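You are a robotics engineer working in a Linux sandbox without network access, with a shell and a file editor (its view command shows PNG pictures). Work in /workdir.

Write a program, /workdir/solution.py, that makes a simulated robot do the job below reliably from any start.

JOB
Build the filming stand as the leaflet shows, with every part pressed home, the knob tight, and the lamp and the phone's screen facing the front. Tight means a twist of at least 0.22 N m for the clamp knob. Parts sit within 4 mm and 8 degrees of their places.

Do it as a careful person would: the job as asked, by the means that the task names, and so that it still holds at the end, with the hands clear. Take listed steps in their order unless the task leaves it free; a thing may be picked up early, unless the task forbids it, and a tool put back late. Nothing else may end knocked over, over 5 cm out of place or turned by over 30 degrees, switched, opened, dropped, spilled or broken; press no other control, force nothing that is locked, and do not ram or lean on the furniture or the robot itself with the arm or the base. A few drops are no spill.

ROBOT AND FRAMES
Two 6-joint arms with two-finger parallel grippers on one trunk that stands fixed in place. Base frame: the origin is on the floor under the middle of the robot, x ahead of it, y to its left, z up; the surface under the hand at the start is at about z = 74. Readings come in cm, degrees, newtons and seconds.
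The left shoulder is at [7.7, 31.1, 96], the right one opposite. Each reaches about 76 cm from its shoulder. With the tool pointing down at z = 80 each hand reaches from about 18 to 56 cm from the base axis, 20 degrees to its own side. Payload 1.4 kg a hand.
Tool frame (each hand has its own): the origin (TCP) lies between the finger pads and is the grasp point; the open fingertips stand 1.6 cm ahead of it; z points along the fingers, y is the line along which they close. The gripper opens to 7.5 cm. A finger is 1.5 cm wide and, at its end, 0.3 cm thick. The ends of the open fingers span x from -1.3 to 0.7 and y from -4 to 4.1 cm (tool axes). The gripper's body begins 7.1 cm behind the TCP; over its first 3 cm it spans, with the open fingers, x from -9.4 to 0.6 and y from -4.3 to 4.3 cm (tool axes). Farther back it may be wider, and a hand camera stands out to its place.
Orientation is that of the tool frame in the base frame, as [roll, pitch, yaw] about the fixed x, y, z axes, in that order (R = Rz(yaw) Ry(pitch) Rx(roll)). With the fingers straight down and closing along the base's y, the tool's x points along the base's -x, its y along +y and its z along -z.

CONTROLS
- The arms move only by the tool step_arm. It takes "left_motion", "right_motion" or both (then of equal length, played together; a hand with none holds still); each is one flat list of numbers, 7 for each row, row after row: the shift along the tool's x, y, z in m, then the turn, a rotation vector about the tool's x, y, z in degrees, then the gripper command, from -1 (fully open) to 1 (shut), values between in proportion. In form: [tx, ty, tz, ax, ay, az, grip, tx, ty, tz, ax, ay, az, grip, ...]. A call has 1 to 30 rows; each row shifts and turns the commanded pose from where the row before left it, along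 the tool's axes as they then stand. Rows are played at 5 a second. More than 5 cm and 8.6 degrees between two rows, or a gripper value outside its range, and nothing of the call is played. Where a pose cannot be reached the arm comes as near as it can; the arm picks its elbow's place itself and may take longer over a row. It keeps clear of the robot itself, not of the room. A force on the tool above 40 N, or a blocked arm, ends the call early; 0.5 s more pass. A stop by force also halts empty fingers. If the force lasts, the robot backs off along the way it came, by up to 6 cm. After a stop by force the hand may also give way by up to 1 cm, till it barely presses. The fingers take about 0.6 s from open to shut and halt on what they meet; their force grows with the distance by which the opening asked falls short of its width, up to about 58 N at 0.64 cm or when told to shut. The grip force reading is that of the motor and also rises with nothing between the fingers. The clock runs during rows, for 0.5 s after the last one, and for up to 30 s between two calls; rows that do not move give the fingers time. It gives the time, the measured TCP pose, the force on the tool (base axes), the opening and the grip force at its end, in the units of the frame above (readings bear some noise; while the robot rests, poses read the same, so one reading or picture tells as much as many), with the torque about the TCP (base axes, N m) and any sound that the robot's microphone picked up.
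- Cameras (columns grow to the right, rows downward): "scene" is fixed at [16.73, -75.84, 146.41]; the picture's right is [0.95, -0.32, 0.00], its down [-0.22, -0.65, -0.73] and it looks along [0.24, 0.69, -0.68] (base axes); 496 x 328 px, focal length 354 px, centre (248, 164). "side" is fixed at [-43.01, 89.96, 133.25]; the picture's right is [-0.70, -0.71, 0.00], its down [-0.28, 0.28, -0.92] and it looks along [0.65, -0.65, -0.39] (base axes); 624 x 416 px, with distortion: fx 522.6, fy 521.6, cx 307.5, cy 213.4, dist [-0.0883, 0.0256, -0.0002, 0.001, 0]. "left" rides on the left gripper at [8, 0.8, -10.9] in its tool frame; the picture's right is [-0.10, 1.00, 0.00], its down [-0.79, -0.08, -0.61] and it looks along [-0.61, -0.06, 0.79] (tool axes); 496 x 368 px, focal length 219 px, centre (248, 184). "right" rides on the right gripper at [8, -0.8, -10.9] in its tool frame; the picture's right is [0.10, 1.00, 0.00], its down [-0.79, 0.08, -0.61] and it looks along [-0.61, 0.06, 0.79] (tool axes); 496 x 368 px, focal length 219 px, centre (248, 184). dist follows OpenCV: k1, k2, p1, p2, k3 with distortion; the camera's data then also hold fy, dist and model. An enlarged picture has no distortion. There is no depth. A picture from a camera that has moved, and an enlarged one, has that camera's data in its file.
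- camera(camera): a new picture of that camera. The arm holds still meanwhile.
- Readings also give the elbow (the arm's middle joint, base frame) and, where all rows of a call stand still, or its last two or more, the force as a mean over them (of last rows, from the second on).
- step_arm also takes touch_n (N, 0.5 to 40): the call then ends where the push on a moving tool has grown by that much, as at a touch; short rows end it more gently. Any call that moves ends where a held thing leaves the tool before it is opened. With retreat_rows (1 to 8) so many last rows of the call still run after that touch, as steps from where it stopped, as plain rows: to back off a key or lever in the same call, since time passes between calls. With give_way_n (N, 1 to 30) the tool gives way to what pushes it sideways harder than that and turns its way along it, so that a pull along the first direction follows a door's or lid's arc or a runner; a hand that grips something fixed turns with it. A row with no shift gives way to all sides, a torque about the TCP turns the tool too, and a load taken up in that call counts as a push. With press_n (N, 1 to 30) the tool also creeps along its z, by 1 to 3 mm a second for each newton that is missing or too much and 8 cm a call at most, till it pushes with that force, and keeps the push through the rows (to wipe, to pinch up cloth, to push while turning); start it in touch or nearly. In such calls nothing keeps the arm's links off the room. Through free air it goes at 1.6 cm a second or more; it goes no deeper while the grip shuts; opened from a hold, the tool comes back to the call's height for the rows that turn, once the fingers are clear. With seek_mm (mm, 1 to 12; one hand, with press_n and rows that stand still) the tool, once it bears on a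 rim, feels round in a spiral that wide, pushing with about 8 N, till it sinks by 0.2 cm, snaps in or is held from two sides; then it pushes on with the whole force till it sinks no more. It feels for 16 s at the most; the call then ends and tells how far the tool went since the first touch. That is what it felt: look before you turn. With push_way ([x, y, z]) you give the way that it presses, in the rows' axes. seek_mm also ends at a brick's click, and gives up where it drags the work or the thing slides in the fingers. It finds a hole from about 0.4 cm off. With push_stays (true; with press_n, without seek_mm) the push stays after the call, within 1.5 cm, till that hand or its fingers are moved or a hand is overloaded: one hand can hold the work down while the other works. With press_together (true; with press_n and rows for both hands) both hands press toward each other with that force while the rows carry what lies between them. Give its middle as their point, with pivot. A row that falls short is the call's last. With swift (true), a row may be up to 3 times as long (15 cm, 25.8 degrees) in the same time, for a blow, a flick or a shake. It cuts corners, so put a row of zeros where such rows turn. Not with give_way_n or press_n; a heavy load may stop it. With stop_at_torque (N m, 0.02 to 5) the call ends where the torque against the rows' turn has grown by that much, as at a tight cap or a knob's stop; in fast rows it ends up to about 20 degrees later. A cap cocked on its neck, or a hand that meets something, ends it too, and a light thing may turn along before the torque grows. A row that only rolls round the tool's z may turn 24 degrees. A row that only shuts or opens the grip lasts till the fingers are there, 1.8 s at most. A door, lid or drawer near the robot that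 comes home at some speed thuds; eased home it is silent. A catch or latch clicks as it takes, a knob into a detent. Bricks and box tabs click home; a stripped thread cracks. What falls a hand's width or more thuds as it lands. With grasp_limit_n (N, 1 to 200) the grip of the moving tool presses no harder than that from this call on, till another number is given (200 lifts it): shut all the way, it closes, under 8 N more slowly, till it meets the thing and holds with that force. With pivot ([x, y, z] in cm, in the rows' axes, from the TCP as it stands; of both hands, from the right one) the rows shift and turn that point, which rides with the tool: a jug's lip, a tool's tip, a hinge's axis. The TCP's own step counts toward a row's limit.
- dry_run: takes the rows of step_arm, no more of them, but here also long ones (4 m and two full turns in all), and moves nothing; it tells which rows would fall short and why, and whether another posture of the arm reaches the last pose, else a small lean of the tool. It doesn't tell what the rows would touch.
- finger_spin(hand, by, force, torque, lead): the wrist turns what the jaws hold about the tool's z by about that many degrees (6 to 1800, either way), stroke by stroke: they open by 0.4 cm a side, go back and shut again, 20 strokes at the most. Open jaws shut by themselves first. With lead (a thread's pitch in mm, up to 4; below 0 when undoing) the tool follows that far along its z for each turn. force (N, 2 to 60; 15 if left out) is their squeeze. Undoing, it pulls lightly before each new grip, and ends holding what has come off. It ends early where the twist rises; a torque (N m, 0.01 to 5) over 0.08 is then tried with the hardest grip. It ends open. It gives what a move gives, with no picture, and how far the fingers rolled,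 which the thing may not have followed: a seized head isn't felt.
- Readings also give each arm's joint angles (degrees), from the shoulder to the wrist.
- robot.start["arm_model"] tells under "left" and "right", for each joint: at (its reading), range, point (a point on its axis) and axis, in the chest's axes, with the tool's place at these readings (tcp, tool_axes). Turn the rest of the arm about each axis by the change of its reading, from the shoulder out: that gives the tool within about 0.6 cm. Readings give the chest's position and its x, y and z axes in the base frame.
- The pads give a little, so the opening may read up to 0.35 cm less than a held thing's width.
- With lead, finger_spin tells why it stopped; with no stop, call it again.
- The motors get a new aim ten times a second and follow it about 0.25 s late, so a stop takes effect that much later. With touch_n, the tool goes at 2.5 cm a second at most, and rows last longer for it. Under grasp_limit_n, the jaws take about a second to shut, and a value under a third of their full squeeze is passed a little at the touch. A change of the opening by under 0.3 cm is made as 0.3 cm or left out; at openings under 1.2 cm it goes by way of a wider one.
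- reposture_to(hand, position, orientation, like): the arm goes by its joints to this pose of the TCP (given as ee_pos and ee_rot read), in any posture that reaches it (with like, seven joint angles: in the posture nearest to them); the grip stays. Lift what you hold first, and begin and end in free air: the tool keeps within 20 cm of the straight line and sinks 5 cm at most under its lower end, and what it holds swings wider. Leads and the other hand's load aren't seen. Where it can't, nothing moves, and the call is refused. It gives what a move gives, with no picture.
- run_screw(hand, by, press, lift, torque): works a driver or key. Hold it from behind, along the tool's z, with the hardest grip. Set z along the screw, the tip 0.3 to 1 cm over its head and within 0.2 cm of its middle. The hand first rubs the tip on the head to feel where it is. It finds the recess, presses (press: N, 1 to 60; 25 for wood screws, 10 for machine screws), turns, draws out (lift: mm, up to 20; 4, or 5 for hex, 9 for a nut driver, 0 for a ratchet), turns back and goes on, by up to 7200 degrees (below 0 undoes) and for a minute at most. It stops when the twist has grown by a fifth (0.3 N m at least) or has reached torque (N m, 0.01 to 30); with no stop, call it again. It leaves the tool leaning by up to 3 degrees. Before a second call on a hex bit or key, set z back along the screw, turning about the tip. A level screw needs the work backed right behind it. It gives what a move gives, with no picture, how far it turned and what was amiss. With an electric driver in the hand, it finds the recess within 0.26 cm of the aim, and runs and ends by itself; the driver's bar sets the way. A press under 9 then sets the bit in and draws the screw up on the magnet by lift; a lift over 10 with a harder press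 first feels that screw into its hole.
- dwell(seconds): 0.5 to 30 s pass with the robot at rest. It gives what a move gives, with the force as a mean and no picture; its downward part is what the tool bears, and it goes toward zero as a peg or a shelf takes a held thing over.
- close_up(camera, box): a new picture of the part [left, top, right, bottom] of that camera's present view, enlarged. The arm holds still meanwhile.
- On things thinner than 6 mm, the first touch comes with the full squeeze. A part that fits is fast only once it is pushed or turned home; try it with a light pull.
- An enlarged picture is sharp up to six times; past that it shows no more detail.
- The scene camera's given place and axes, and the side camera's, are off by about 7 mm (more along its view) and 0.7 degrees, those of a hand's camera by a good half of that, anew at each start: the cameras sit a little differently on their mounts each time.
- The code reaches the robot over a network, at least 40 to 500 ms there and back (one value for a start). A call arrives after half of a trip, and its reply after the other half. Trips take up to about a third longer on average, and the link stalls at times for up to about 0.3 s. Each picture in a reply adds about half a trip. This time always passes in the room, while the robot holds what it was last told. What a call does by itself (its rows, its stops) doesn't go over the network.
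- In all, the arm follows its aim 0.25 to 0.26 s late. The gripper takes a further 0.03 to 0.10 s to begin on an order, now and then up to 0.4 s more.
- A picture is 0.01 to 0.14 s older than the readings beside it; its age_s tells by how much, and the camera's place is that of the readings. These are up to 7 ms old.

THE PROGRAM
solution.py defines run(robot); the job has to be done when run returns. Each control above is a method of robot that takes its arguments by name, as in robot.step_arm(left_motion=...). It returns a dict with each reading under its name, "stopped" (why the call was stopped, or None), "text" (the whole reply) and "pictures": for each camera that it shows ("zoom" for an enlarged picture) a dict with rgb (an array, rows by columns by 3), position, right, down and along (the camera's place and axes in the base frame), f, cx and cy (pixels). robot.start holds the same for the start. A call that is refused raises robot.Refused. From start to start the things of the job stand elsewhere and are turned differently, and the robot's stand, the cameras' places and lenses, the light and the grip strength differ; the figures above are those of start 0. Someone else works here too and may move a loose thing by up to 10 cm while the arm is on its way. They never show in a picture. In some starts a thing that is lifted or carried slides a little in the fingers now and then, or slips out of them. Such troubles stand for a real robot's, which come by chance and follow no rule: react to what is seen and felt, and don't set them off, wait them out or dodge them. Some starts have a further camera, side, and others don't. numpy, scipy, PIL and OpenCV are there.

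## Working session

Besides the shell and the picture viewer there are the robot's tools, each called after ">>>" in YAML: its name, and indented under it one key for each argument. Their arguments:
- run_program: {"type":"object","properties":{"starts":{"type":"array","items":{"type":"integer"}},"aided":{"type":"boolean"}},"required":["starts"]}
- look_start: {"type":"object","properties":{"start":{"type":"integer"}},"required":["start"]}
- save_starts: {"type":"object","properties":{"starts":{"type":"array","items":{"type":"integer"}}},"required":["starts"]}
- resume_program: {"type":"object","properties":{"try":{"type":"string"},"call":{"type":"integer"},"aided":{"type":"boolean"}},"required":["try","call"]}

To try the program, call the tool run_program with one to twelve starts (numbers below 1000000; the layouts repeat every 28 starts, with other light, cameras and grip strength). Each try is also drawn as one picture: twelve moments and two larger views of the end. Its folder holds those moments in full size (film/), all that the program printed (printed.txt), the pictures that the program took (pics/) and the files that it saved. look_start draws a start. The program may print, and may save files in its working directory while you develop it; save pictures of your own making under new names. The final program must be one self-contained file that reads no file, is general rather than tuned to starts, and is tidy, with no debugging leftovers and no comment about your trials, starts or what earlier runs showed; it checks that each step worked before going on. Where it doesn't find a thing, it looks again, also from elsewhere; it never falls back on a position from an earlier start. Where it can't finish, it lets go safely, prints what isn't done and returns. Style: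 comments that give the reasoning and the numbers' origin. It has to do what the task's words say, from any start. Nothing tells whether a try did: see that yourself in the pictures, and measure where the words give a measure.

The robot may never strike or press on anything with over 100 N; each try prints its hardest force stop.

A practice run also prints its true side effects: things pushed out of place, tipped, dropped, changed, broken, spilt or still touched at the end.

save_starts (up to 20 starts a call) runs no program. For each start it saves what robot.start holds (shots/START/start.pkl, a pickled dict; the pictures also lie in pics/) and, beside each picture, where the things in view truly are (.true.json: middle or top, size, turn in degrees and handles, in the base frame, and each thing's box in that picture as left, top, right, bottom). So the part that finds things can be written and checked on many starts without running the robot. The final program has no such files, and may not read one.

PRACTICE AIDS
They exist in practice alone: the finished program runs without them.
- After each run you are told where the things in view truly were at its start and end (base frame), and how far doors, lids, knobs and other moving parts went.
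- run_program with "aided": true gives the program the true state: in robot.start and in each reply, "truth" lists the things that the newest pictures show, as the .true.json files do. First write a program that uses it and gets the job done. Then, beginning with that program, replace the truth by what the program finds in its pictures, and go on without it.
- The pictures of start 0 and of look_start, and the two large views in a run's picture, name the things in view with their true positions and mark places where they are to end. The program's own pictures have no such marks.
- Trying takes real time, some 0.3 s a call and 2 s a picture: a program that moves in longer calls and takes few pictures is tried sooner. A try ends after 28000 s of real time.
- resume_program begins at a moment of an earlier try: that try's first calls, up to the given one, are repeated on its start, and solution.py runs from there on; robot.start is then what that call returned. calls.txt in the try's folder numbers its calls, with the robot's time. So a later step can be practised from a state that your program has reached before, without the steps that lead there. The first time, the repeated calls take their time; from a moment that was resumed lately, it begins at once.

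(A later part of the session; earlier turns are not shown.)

```bash
cd /workdir; wc -l src/*.py; cat src/k_*.py
```

```text
   262 src/a_geom.py
   202 src/b_vision.py
    88 src/c_kinematics.py
   189 src/d_parts.py
   122 src/e_belief.py
   214 src/f_arm.py
   296 src/g_bench.py
   523 src/h_plan.py
   444 src/i_search.py
   222 src/j_scout.py
   650 src/k_job.py
  3212 total
from j_scout import *

# --------------------------------------------------------------------------------------
# The job.
# --------------------------------------------------------------------------------------
ORDER = (REMOTE, COLUMN, SLEEVE, SHORT_ARM, SLEEVE, LONG_ARM, SLEEVE, MEDIUM_ARM, KNOB, CRADLE, LAMP, MICROPHONE, PHONE, WINDSCREEN)
UNCLAMPED = (REMOTE, CRADLE, LAMP, MICROPHONE, PHONE, WINDSCREEN)


def nearest_turn(thing, goal):
    """The symmetry by which a part at its goal is turned."""
    return inv(nearest(thing, goal.T))


class Job:
    def __init__(self, robot):
        self.robot = Link(robot)
        self.bench = Bench(self.robot)
        self.planner, self.scout = Planner(self.bench), Scout(self.bench)
        self.base, self.built, self.placed, self.done, self.knob_turns = None, [], {}, {}, 0.0

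    # ---- looking while at work

    def rethink_hold(self, view, arm, guesses=None):
        """Believe the load's pose in the hand that a view bears out best: of some guesses, or of all to which it may have swung."""
        thing, search, cov = arm.load, Search(self.bench, [view], True), spread(0.25, 0.1, 0.25, 4, 4, 4)
        far_flung = guesses is None or thing.kind in (PHONE, CRADLE)
        if guesses is None:
            poses = arm.T @ np.array([shift(x, 0, z) @ about(PAD * Z, turn(Y, angle)) @ thing.local
                                      for x, z, angle in RANDOM.normal(size=(4000, 3)) * (0.9, 0.9, 25)])
            guesses = inv(arm.T) @ search.unlike(thing.kind, poses, search.judge(thing.kind, poses, 0.2), 4)
        guesses = [thing.local, *guesses, *(thing.local @ ROLLS[1:] if thing.kind is CRADLE else ())]
        results = [fit([view], [(thing.shape, np.eye(4))], arm.T @ local, in_axes(arm.T, cov), self.bench.hiders(thing)) for local in guesses]
        scores = np.array([merit(thing.kind, result) for result in results])
        if far_flung:
            # A few edges fit in many places, so their number and the colours count too, and the present pose has a head start.
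            scores *= search.judge(thing.kind, np.array([result.T for result in results]), 0.1)
            scores *= [result.count ** 0.25 * (1.4 if result is results[0] else 1) for result in results]
        if scores.argmax() and results[scores.argmax()].support > SEEN:
            thing.reset(arm, inv(arm.T) @ results[scores.argmax()].T, cov / 4)
            if far_flung and apart(guesses[0], thing.local)[1] > 25:
                raise Trouble(f"the {thing.name} is held otherwise than was planned for")

    def look_at_load(self, arm, guesses=()):
        """See how the hand holds its load. guesses: other poses that it may have in the hand."""
        bench, thing = self.bench, arm.load
        for margin, guesses in ((1 + len(guesses) / 3, guesses), (4, None)):
            view = bench.picture(arm.side, thing.corners, margin)
            if guesses is None or len(guesses) or thing.kind is CRADLE:
                self.rethink_hold(view, arm, guesses)
            if bench.observe(view, thing, jump=SLIP).support > SEEN:
                thing.tumbled = False
                return
        thing.tumbled = True
        raise Trouble(f"the {thing.name} does not sit in the hand as it should")

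    def look_at_stand(self, arm, points=None, margin=1.0, jump=None, camera=None, also=()):
        """Fit all built parts and the held one in one picture, so that the camera's errors cancel. Returns both fits."""
        bench, load = self.bench, arm.load
        view = bench.picture(camera or arm.side, points, margin)
        whole = bench.observe(view, self.base, jump, self.built[1:])
        for thing in [*self.built, *also][len(self.built) == 1:]:
            bench.observe(view, thing)
        if not load:
            return whole, None
        telling = view.name in SIDES and not bench.edge_on(view, load)
        if telling and load.kind is PHONE:
            self.rethink_hold(view, arm)
        held = bench.observe(view, load, jump=SLIP if telling else None)
        if telling and view.name != arm.side and belied(held) and whole.support > SEEN:
            self.rethink_hold(view, arm)
            held = bench.observe(view, load)
        return whole, held

    def find_stand(self):
        """Make sure of where the stand is: it is sought ever more widely round its last place, and at last anywhere."""
        eyes = []
        for doubt in (1, 4, 16):
            if not self.base.checked:
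                arm = self.bench.go_look(apply(self.base.T, (*SOCKET, 6)), 32, eyes)
                eyes.append(arm.eye.T[:3, 3])
                self.base.checked = self.look_at_stand(arm, jump=doubt * NUDGE)[0].support > 0.45
        self.scout.inspect(self.base)

    # ---- taking and letting go

    def grasp(self, thing, pick):
        """Come in along the fingers, close them on the thing, and check the width."""
        bench, arm = self.bench, pick.arm
        offered, guide = isinstance(thing.parent, Arm), thing.parent if thing.parent in bench.all(PHONE_BLOCK) else thing
        first_try = not offered and not np.any(self.planner.repeating(arm, (thing.T @ pick.grasp)[None]))
        if not offered:
            self.planner.tried.append((arm, thing.T @ pick.grasp))
            bench.park(arm.twin)
        arm.opening = pick.opening
        bench.go(arm, thing.T @ pick.grasp @ shift(z=-STAND_OFF if offered else -BACK))
        for back in (BACK, 2) if offered else (2,):
            view, before = bench.picture(arm.side, guide.corners, 2.5 if back == BACK else 1.5), thing.T
            result = bench.observe(view, guide, jump=SLIP if offered else NUDGE if bench.loose(guide) else None)
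            if offered and (belied(result) or thing.kind is CRADLE):
                self.rethink_hold(view, thing.parent, None if belied(result) else ())
            # If it is hidden from here, the last look has to do.
            if belied(result):
                thing.checked = guide.checked = False
                raise Trouble(f"the {thing.name} is not where it was")
            if not offered and np.linalg.norm(thing.corners - apply(before, thing.kind.body.corners), axis=1).max() > 2.5:
                raise Trouble(f"the {thing.name} has moved")
            if not arm.line(thing.T @ pick.grasp @ shift(z=-back), 0.3):
                raise Trouble(f"the hand was stopped short of the {thing.name}")
        # A pinch askew is shallow, so the fingertips go on a little, even if they then rest on the table.
        T = thing.T @ pick.grasp @ shift(z=0.2 * pick.skewed)
        arm.settle(T @ shift(z=-2), T[:3, 3], in_axes(T, spread(0.2, 0.15, 0.4, 2, 2, 2)))
        if not arm.line(T, 0.3):
            raise Trouble(f"the hand was stopped short of the {thing.name}")
        arm.settle(T, T[:3, 3], in_axes(T, spread(0.15, 0.12, 0.12, 2, 2, 2)))
        # At full stretch, a hand may fall short; another grasp then does better than a bare pinch.
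        if first_try and apart(arm.T, T)[0] > 0.9:
            raise Trouble(f"the hand does not get to the {thing.name}")
        # 8 N hold the foam well, and flatten it by a third.
        arm.grip(0, 8 if thing.kind.soft else FULL_GRIP)
        # The pads give, so the opening reads up to 0.35 cm less than the width. What is pinched askew may swing square.
        least = 0.4 * pick.width if pick.skewed or thing.kind.soft else pick.width - 0.5
        if not least < arm.width < pick.width + 0.25:
            thing.checked = False
            if guide is not thing:
                self.lose(thing)
            raise Trouble(f"the fingers did not close on the {thing.name} as planned")

    def take(self, thing, pick):
        """Grasp a thing and lift it clear of where it lay or stood, or have the other hand let go of it."""
        arm, giver = pick.arm, thing.parent if isinstance(thing.parent, Arm) else None
        self.grasp(thing, pick)
        if giver:
            self.let_go(giver, arm, STAND_OFF)
        else:
            thing.hand_to(arm)
        # The pads square the thing up and centre it.
        held, middle = thing.local, apply(thing.local @ pick.grasp, PAD * Z)
        axes = np.array([way * held[:3, :3] @ axis for _, axis, _, _ in thing.kind.grips for way in (1, -1)])
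        across = axes[axes[:, 1].argmax()] if pick.skewed else (held @ pick.grasp)[:3, 1]
        squared = shift(y=-middle[1]) @ about(middle, swing(across, Y)) @ held
        thing.reset(arm, squared, spread(0.15, 0.05, 0.15, 1, 2, 1))
        arm.load = thing
        if giver:
            self.bench.park(giver)
        else:
            self.draw_up(arm)
        self.look_at_load(arm, slide(held, squared, 4) if pick.skewed else ())

    def draw_up(self, arm):
        """Lift the load by 3 cm. The soft arm pulls with some 15 N for that, and a catch may hold 25."""
        T = shift(z=3) @ arm.T
        for force in (0, 6, 12):
            if not arm.line(T, 0.3, force=force * Z):
                break
            if arm.T[2, 3] > T[2, 3] - 1.5:
                return
        raise Trouble(f"the {arm.load.name} did not come up freely")

    def let_go(self, arm, parent=None, back=BACK, width=0.0):
        """Open just enough to leave, also if what was gripped springs back to a width, and draw back along the fingers."""
        thing, arm.load = arm.load, None
        if thing:
            thing.hand_to(parent)
            width = np.ptp(thing.kind.body.corners[:, 0]) * thing.kind.soft
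        arm.grip(max(arm.width, width) + 1.2)
        arm.line(arm.T @ shift(z=-back))

    def find(self, kind):
        """A thing of this kind that is not built in yet: the one in hand, or else the nearest to the stand."""
        things = [t for t in self.bench.all(kind) if t not in self.built] or [self.scout.missing(kind)]
        return min(things, key=lambda t: (self.bench.loose(t), norm(t.middle - (self.base or t).middle)))

    def lift(self, thing, goal=None):
        self.scout.inspect(thing)
        # The search for a grasp in a tight place goes partly by chance.
        for _ in range(4):
            pick = self.planner.pick(thing, goal)
            if pick:
                return self.take(thing, pick)
        thing.checked = False
        raise Trouble(f"no way to take the {thing.name}")

    def fetch(self, thing, goal, afresh):
        """Get a part into a grasp with which it can be fitted, if need be a new one, and bring it over its mate."""
        bench, planner, stale = self.bench, self.planner, afresh and isinstance(thing.parent, Arm)
        for _ in range(8):
            if not isinstance(thing.parent, Arm):
                self.lift(thing, goal)
            arm, held = thing.parent, thing.local
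            self.withdraw(arm, goal)
            direct = planner.direct(arm, goal)
            direct.cost, stale = direct.cost + 12 * stale, False
            meeting, pick = planner.meeting(arm, goal) if direct.cost > PASS + 4 else (None, None)
            cost = min(direct.cost, pick.cost if pick else np.inf)
            spot = planner.putting(arm, goal) if cost > PUT + 4 else None
            if spot and spot.cost < cost:
                self.set_down(spot)
            elif cost == np.inf and thing.kind.steady:
                self.put_aside(thing)
            elif cost < direct.cost:
                bench.go(arm, meeting @ inv(thing.local))
                self.look_at_load(arm)
                if max(np.divide(apart(held, thing.local), (1.5, 15))) < 1:
                    self.take(thing, pick)
            elif cost < np.inf:
                bench.park(arm.twin)
                spare = leeway(arm.joints(direct.tool_at(goal.rise + 1))) > 2
                bench.go(arm, direct.tool_at(goal.rise + spare))
                self.look_at_load(arm)
                if max(np.divide(apart(held, thing.local), (0.5, 6))) < 1:
                    return direct
        raise Trouble(f"no way to carry the {thing.name}")

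    def withdraw(self, arm, goal):
        """Lift the load straight out of its mate, if it is in or on it."""
        offset = arm.load.T[:3, 3] - goal.T[:3, 3]
        if norm(offset[:2]) < 2 and offset[2] < goal.rise:
            arm.line(shift(z=goal.rise + 0.5 - offset[2]) @ arm.T, 0.2)

    def set_down(self, plan):
        bench, arm = self.bench, plan.arm
        thing = arm.load
        bench.park(arm.twin)
        bench.go(arm, plan.tool_at(2))
        if not thing.tumbled:
            self.look_at_load(arm)
        arm.line(plan.tool_at(1), 0.2)
        arm.settle(plan.tool_at(1), thing.middle, spread(0.4, 0.4, 0.3, 1.5, 1.5, 3))
        arm.line(plan.tool_at(plan.short or -0.25), 0.12)
        self.let_go(arm, bench.room)
        bench.lay(thing)
        thing.loosen(spread(0.15, 0.15, 0.5, 4, 4, 2))
        bench.rests_like(thing, plan.T)
        thing.checked = bench.observe(bench.picture(arm.side, thing.corners, 1.5), thing, jump=NUDGE).support > 0.5
        thing.checked &= not thing.tumbled

    def put_aside(self, thing):
        if not isinstance(thing.parent, Arm):
            self.lift(thing)
        spot = self.planner.putting(thing.parent)
        if spot is None:
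            spot, thing.tumbled = self.planner.lowering(thing.parent), True
        if spot is None:
            raise Trouble(f"no room to put the {thing.name} down")
        self.set_down(spot)

    def empty_hands(self, but=None):
        for arm in self.bench.arms.values():
            if arm.load and arm.load.kind is not but:
                self.put_aside(arm.load)

    # ---- the base

    def drag(self, base, pick, path):
        """Slide the base along a path. It weighs 2.6 kg, of which the hand bears its payload of 1.4."""
        bench, arm = self.bench, pick.arm
        self.grasp(base, pick)
        base.hand_to(arm)
        # The rest of its weight makes 7 N of friction, and twists the wrist by 4 degrees.
        twist = sum(between(A, B)[5] for A, B in zip(path, path[1:]))
        beyond = path[-1] @ turn(Z, np.clip(math.degrees(twist) / 2, -4, 4))
        way = (path[-1, :3, 3] - path[0, :3, 3]) * (1, 1, 0)
        arm.load, base.checked = base, False
        try:
            # Much faster than 1 cm a second, the base chatters and takes the board along.
            arm.follow(arm.joints(np.array([*path[1:], beyond]) @ inv(base.local)), 0.13, force=7 * way / max(norm(way), 6))
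        finally:
            arm.load = None
            bench.lay(base)
        arm.play([arm.rest(arm.q)] * 2)
        self.let_go(arm)
        base.loosen(spread(0.6, 0.6, 1, 5, 5, 3))
        bench.rests_like(base, path[0])
        bench.board.loosen(spread(0.4, 0.4, 0, 0, 0, 0.6))

    def move_base(self):
        bench = self.bench
        self.empty_hands()
        base = self.base = self.find(BASE)
< truncated lines 294-375 >
...a little."""
        stuck, lowest = 0, plan.offset[2]
        while stuck < 4 and lowest > plan.short + 0.25:
            plan.arm.line(plan.tool_at(max(plan.short - 0.1, lowest - 2)), 0.2, force=-2 * stuck * Z)
            stuck, lowest = stuck + 1 if plan.offset[2] > lowest - 0.15 else 0, min(lowest, plan.offset[2])

    def slot_in(self, plan):
        """Put a long part into a slot that is barely longer: one corner first, on to the slot's end, and then level.

        Leaning by 7 degrees, its other corner stays 1.8 cm higher, and the slot's walls guide it down. It is led
        0.7 cm past the end, so that the soft wrist keeps it there with a newton or two.
        """
        arm, goal, half = plan.arm, plan.goal, plan.arm.load.kind.shape.high[0]
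        leaning = max((Drop(0, arm, goal, shift(-way) @ about(way * half * X, turn(Y, 7 * way)), tip=way * half * X)
                       for way in (1, -1)), key=lambda option: leeway(arm.joints(option.tool_at(goal.rise))))
        self.enter(leaning)
        onward, half_in = plan.T[:3, :3] @ unit(leaning.tip), leaning.tool_at(goal.depth / 2)
        at_end = shift(*1.7 * onward) @ half_in
        arm.follow(arm.joints(np.array([half_in, *slide(at_end, shift(*0.7 * onward) @ plan.tool_at(0.3), 4)])), 0.1)
        self.sink(plan)
        self.look_across(plan)
        if plan.offset[2] > 0.45:
            raise Trouble(f"the {arm.load.name} does not lie in its slot")

    def push(self, arm):
        """Push straight down, ever harder, up to 32 N: catches take 25 at most. A snap is followed through by 4 N more."""
        force, catches = 2, self.robot.open_catches
        arm.grip(0)
        while force < 32 and self.robot.open_catches >= catches:
            force += 6
            if not arm.play([arm.rest(arm.q, -(force - step) * Z) for step in (3, 0, 0)]):
                break
        if self.robot.open_catches < catches:
            arm.play([arm.rest(arm.q, -(force + 4) * Z)] * 3)
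        arm.play([arm.rest(arm.q, -share * force * Z) for share in (0.7, 0.4, 0.15)])
        arm.play([arm.rest(arm.q)])

    def twist(self, arm, knob, stroke, speed):
        """One stroke on the knob, and back. Returns by how many degrees the hand turned, and whether the knob stopped it.

        It stops at 0.42 N m: about twice what is asked for, since the reading is rough, and half what the thread bears.
        """
        T = knob.T @ stroke[0]
        arm.line(T, 0.3)
        arm.settle(T, T[:3, 3], in_axes(T, spread(0.15, 0.12, 0.2, 2, 2, 4)))
        arm.grip(0)
        if not 3.2 < arm.width < 3.9:
            raise Trouble("the fingers did not close on the knob")
        arm.follow(arm.joints(knob.T @ stroke[1:]), speed, force=-Z, stop_at_torque=0.42)
        resists = "torque" in str(arm.reply["stopped"])
        arm.grip(5.0)
        reached = np.argmin([apart(arm.T, knob.T @ G)[1] for G in stroke])
        arm.follow(arm.joints(shift(z=0.3) @ knob.T @ stroke[reached::-1]), 1.3)
        return reached * apart(stroke[0], stroke[1])[1], resists

    def tighten(self, knob, goal):
        """Screw the knob down, stroke by stroke, until it sits on the top hub and fresh strokes hardly turn it.

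        The thread takes six turns. A hand that is off its axis may be stopped sooner, so a stop is put to the
        test by a short, slow stroke, and by three if it comes early.
        """
        bench, stops = self.bench, 0
        arm, stroke = self.planner.stroke(knob)
        bench.park(arm.twin)
        arm.opening = 5.0
        bench.go(arm, knob.T @ stroke[0] @ shift(z=-BACK))
        knob.loosen(spread(0, 0, 0.3, 0, 0, 0))
        self.look_at_stand(arm, knob.corners, 3, also=[knob])
        for _ in range(12 + 600 // len(stroke)):
            angle, resists = self.twist(arm, knob, stroke[:8], 0.35) if stops else self.twist(arm, knob, stroke, 0.7)
            self.knob_turns, stops = self.knob_turns + angle / 360, (stops + 1) * resists
            knob.loosen(spread(0.02, 0.02, 0.1, 0.1, 0.1, 0.1))
            self.look_at_stand(arm, knob.corners, 2, also=[knob])
            if stops >= (2 if self.knob_turns > 5.5 else 4) and angle < 28 and knob.local[2, 3] < goal.local[2, 3] + 0.25:
                return self.let_go(arm)
        raise Trouble("the knob does not get tight")

    def look_for_hang(self, views, thing, goal):
        """Fit a part in its seat and in each way that it may hang above it, and believe the best.

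        Returns its support, or None if the views show too little of the part.
        """
        bench = self.bench
        symmetry = nearest_turn(thing, goal)
        hangs = [shift(z=z) for z in np.arange(0, min(goal.depth, 3) + 0.3, 0.4)]
        if goal.finish == "slot":
            half = thing.kind.shape.high[0]
            hangs += [shift(0.3 * way, 0, goal.depth / 2) @ turn(Y, -way * math.degrees(goal.depth / half / 2)) for way in (1, -1)]
        others = [(t.shape, t.T) for t in bench.things if not (t is thing or bench.rides_on(t, thing) or t.kind is WORK_BOARD)]
        riders = [(t.shape, inv(thing.T) @ t.T) for t in bench.things if t is thing or bench.rides_on(t, thing)]
        views = [view for view in views if not bench.edge_on(view, thing)]
        tallies = np.zeros((len(hangs), 2))
        for view, (tally, hang) in itertools.product(views, zip(tallies, hangs)):
            view.camera = view.eye.T
            T = goal.T @ hang @ symmetry
            result = fit([view], riders, T, in_axes(goal.T, 3 * SEATED), others)
            # A fit that has crept up or down bears out another height than the one that it began at.
            tally += (result.support - 0.1 * abs(result.T[2, 3] - T[2, 3])) * result.count, result.count
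        if tallies[0, 1] < 35:
            return None
        supports = tallies[:, 0] / np.maximum(tallies[:, 1], 35)
        # Hanging takes more evidence than sitting.
        best = np.argmax(supports + 0.04 * (np.arange(len(hangs)) == 0))
        thing.reset(goal.parent, goal.local @ hangs[best] @ symmetry, SEATED + spread(0, 0, 0.15 * (best > 0), 0, 0, 0))
        for view in views:
            bench.observe(view, thing)
        return supports[best]

    def look_at_seat(self, arm, thing, goal):
        """Take a part to be in its seat, and check that. Returns how far above its place it is."""
        thing.reset(goal.parent, goal.local @ nearest_turn(thing, goal), SEATED)
        self.look_at_stand(arm, thing.corners, 3)
        for other_sides in range(3):
            view = self.bench.picture(arm.side, thing.corners, 2)
            if (self.look_for_hang([view], thing, goal) or 0) > SEEN:
                return thing.local[2, 3] - goal.local[2, 3]
            if other_sides < 2:
                arm = self.bench.go_look(thing.middle, 24, [view.camera[:3, 3]])
                self.look_at_stand(arm, thing.corners, 6, NUDGE)
        self.lose(thing, shift(z=goal.depth) @ goal.T @ nearest_turn(thing, goal))
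        raise Trouble(f"the {thing.name} is not in its seat")

    def bring(self, thing, goal, afresh):
        """Put a part into its seat and let go. Returns the arm that has the better sight of it."""
        plan = self.fetch(thing, goal, afresh)
        if goal.finish == "slot":
            self.slot_in(plan)
        else:
            self.enter(plan)
            self.sink(plan)
            # What stops so soon may only be caught on the rim, and would fall if it were let go.
            if goal.finish != "turn" and plan.offset[2] > max(plan.short + 0.5, goal.depth - 2.2):
                self.look_across(plan)
                if norm(plan.offset[:2]) > 0.4 or plan.offset[2] > goal.depth - 0.3 or plan.arm.load.T[2, 2] < 0.97:
                    raise Trouble(f"the {thing.name} is caught on the rim")
        if goal.finish == "press" and wrist_lever(plan.arm.T) < 7:
            self.push(plan.arm)
        self.let_go(plan.arm, goal.parent)
        return plan.arm.twin if goal.finish == "slot" else plan.arm

    def press_home(self, thing, goal, high):
        """Press a seated part, each time from a new grasp, until it sits low and its catch has been heard."""
        for presses in range(4):
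            latched = self.robot.open_catches <= 0
            # After three pushes, a catch that stays silent has taken unheard.
            if high < (0.6 if latched and goal.finish == "press" else 0.3) and (latched or presses == 3):
                return
            if presses < 3:
                pick = self.planner.pressing(thing)
                self.grasp(thing, pick)
                self.push(pick.arm)
                self.let_go(pick.arm, width=pick.width)
                high = self.look_at_seat(pick.arm, thing, goal)
        raise Trouble(f"the {thing.name} does not go home")

    def fit_part(self, kind, goal, afresh):
        """One step of the leaflet, from whatever state an earlier try has left; afresh: from a new grasp."""
        self.empty_hands(kind)
        thing = self.find(kind)
        self.find_stand()
        # A knob that has been turned may be on its thread, and must not be pulled.
        afresh = afresh and not (kind is KNOB and self.knob_turns > 0)
        if isinstance(thing.parent, Arm) and (thing.tumbled or afresh) and kind.steady:
            self.withdraw(thing.parent, goal)
            spot = self.planner.putting(thing.parent) or thing.tumbled and self.planner.lowering(thing.parent)
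            if spot:
                self.set_down(spot)
                thing.checked = False
        # What faces backward, or hangs on the end of its slot, has to come out again.
        amiss = kind in SIDED and apart(thing.T, goal.T)[1] > (3.5 if goal.finish == "slot" else 90)
        if thing.parent is not goal.parent or afresh or amiss:
            arm = self.bring(thing, goal, afresh)
        else:
            arm = self.bench.go_look(thing.middle, 24)
        high = self.look_at_seat(arm, thing, goal)
        if goal.finish == "turn":
            self.tighten(thing, goal)
        elif goal.finish == "slot" and high > 0.6:
            raise Trouble(f"the {thing.name} hangs on the end of its slot")
        else:
            self.press_home(thing, goal, high)
        return thing

    # ---- mishaps, and the whole

    def lose(self, thing, perch=None):
        """A thing has fallen: it lies somewhere below, any way up, unless it has caught on a perch."""
        below = shift(*thing.middle[:2], BOARD) @ thing.kind.rests[0]
        thing.reset(self.bench.room, below if perch is None else perch, spread(4, 4, 1, 20, 20, 20))
        thing.checked, thing.sure, thing.tumbled = False, False, True

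    def recover(self, goal=None):
        """After a mishap: see what the hands still hold, and free the empty ones."""
        bench, reply = self.bench, self.robot.call("dwell", seconds=0.5)
        for arm in bench.arms.values():
            arm.take(reply)
            thing = arm.load
            if thing and arm.width < 0.4:
                arm.load = None
                # What slips out over its mate most likely drops into it.
                if goal and norm((thing.T - goal.T)[:2, 3]) < 0.5:
                    thing.hand_to(goal.parent)
                else:
                    self.lose(thing)
        for arm in bench.arms.values():
            if not arm.load and bench.clearance(arm, arm.q[None])[0] < 2:
                self.let_go(arm, back=STAND_OFF if arm.twin.load else BACK)
            elif arm.load and goal:
                self.withdraw(arm, goal)
        for arm in bench.arms.values():
            if arm.load and arm.load.tumbled and not arm.twin.load:
                # Up in free air, less lies behind it to confuse the picture.
                with contextlib.suppress(Trouble):
                    bench.park(arm.twin)
                    bench.stretch(arm)
                    self.look_at_load(arm)

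    def attempt(self, step, goal=None):
        """Do a step, trying again after mishaps; the step is told whether to start afresh."""
        for tries in range(9):
            try:
                if tries:
                    self.recover(goal)
                return step(tries in (2, 4, 6))
            except Exception as trouble:
                print(f"Trying again: {trouble}.")
        raise Trouble("nine tries have failed")

    def look_over(self):
        """Look at the finished stand from three sides. Returns the steps whose parts are not as they should be."""
        bench, views = self.bench, []
        middle = apply(self.base.T, (*SOCKET, 17))
        for _ in range(3):
            arm = bench.go_look(middle, 32, [middle + Z] + [view.camera[:3, 3] for view in views])
            self.look_at_stand(arm, jump=NUDGE)
            views.append(bench.keep(bench.picture(arm.side, np.vstack([t.corners for t in self.built]))))
        search, wrong = Search(bench, views), []
        for step, (thing, goal) in self.done.items():
            support = self.look_for_hang(views, thing, goal) if thing.kind in UNCLAMPED else None
            if support is None:
                continue
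            if support < 0.25:
                self.lose(thing, thing.T)
            elif thing.kind in SIDED and search.facing(thing.kind, thing.T) < -0.1:
                thing.reset(thing.parent, thing.local @ turn(Z, 180), SEATED)
            elif thing.local[2, 3] < goal.local[2, 3] + 0.35:
                continue
            wrong.append(step)
        return wrong

    def build(self):
        for step, (kind, goal) in enumerate(leaflet(self.base, self.placed)):
            if step not in self.done:
                self.robot.open_catches = int(goal.finish == "press")
                thing = self.attempt(functools.partial(self.fit_part, kind, goal), goal)
                self.built.append(thing)
                self.placed[kind], self.done[step] = thing, (thing, goal)

    def work(self):
        self.attempt(lambda afresh: self.scout.survey())
        self.attempt(lambda afresh: self.move_base())
        for _ in range(3):
            self.build()
            wrong = self.attempt(lambda afresh: self.look_over())
            if not wrong:
                return
            for step in wrong:
                self.built.remove(self.done.pop(step)[0])
        raise Trouble("some parts do not stay as they should")

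    def stand_clear(self):
        """Put down whatever is still held, and take both hands away."""
        self.empty_hands()
        for arm in self.bench.arms.values():
            self.bench.park(arm)


def run(robot):
    job = Job(robot)
    try:
        job.work()
        print("The stand is built and checked.")
    except Trouble as trouble:
        print(f"Giving up: {trouble}. Not done:", ", ".join(kind.name for step, kind in enumerate(ORDER) if step not in job.done))
    try:
        job.recover()
        job.attempt(lambda afresh: job.stand_clear())
    except Exception as trouble:
        print(f"The hands are not clear: {trouble}.")
```

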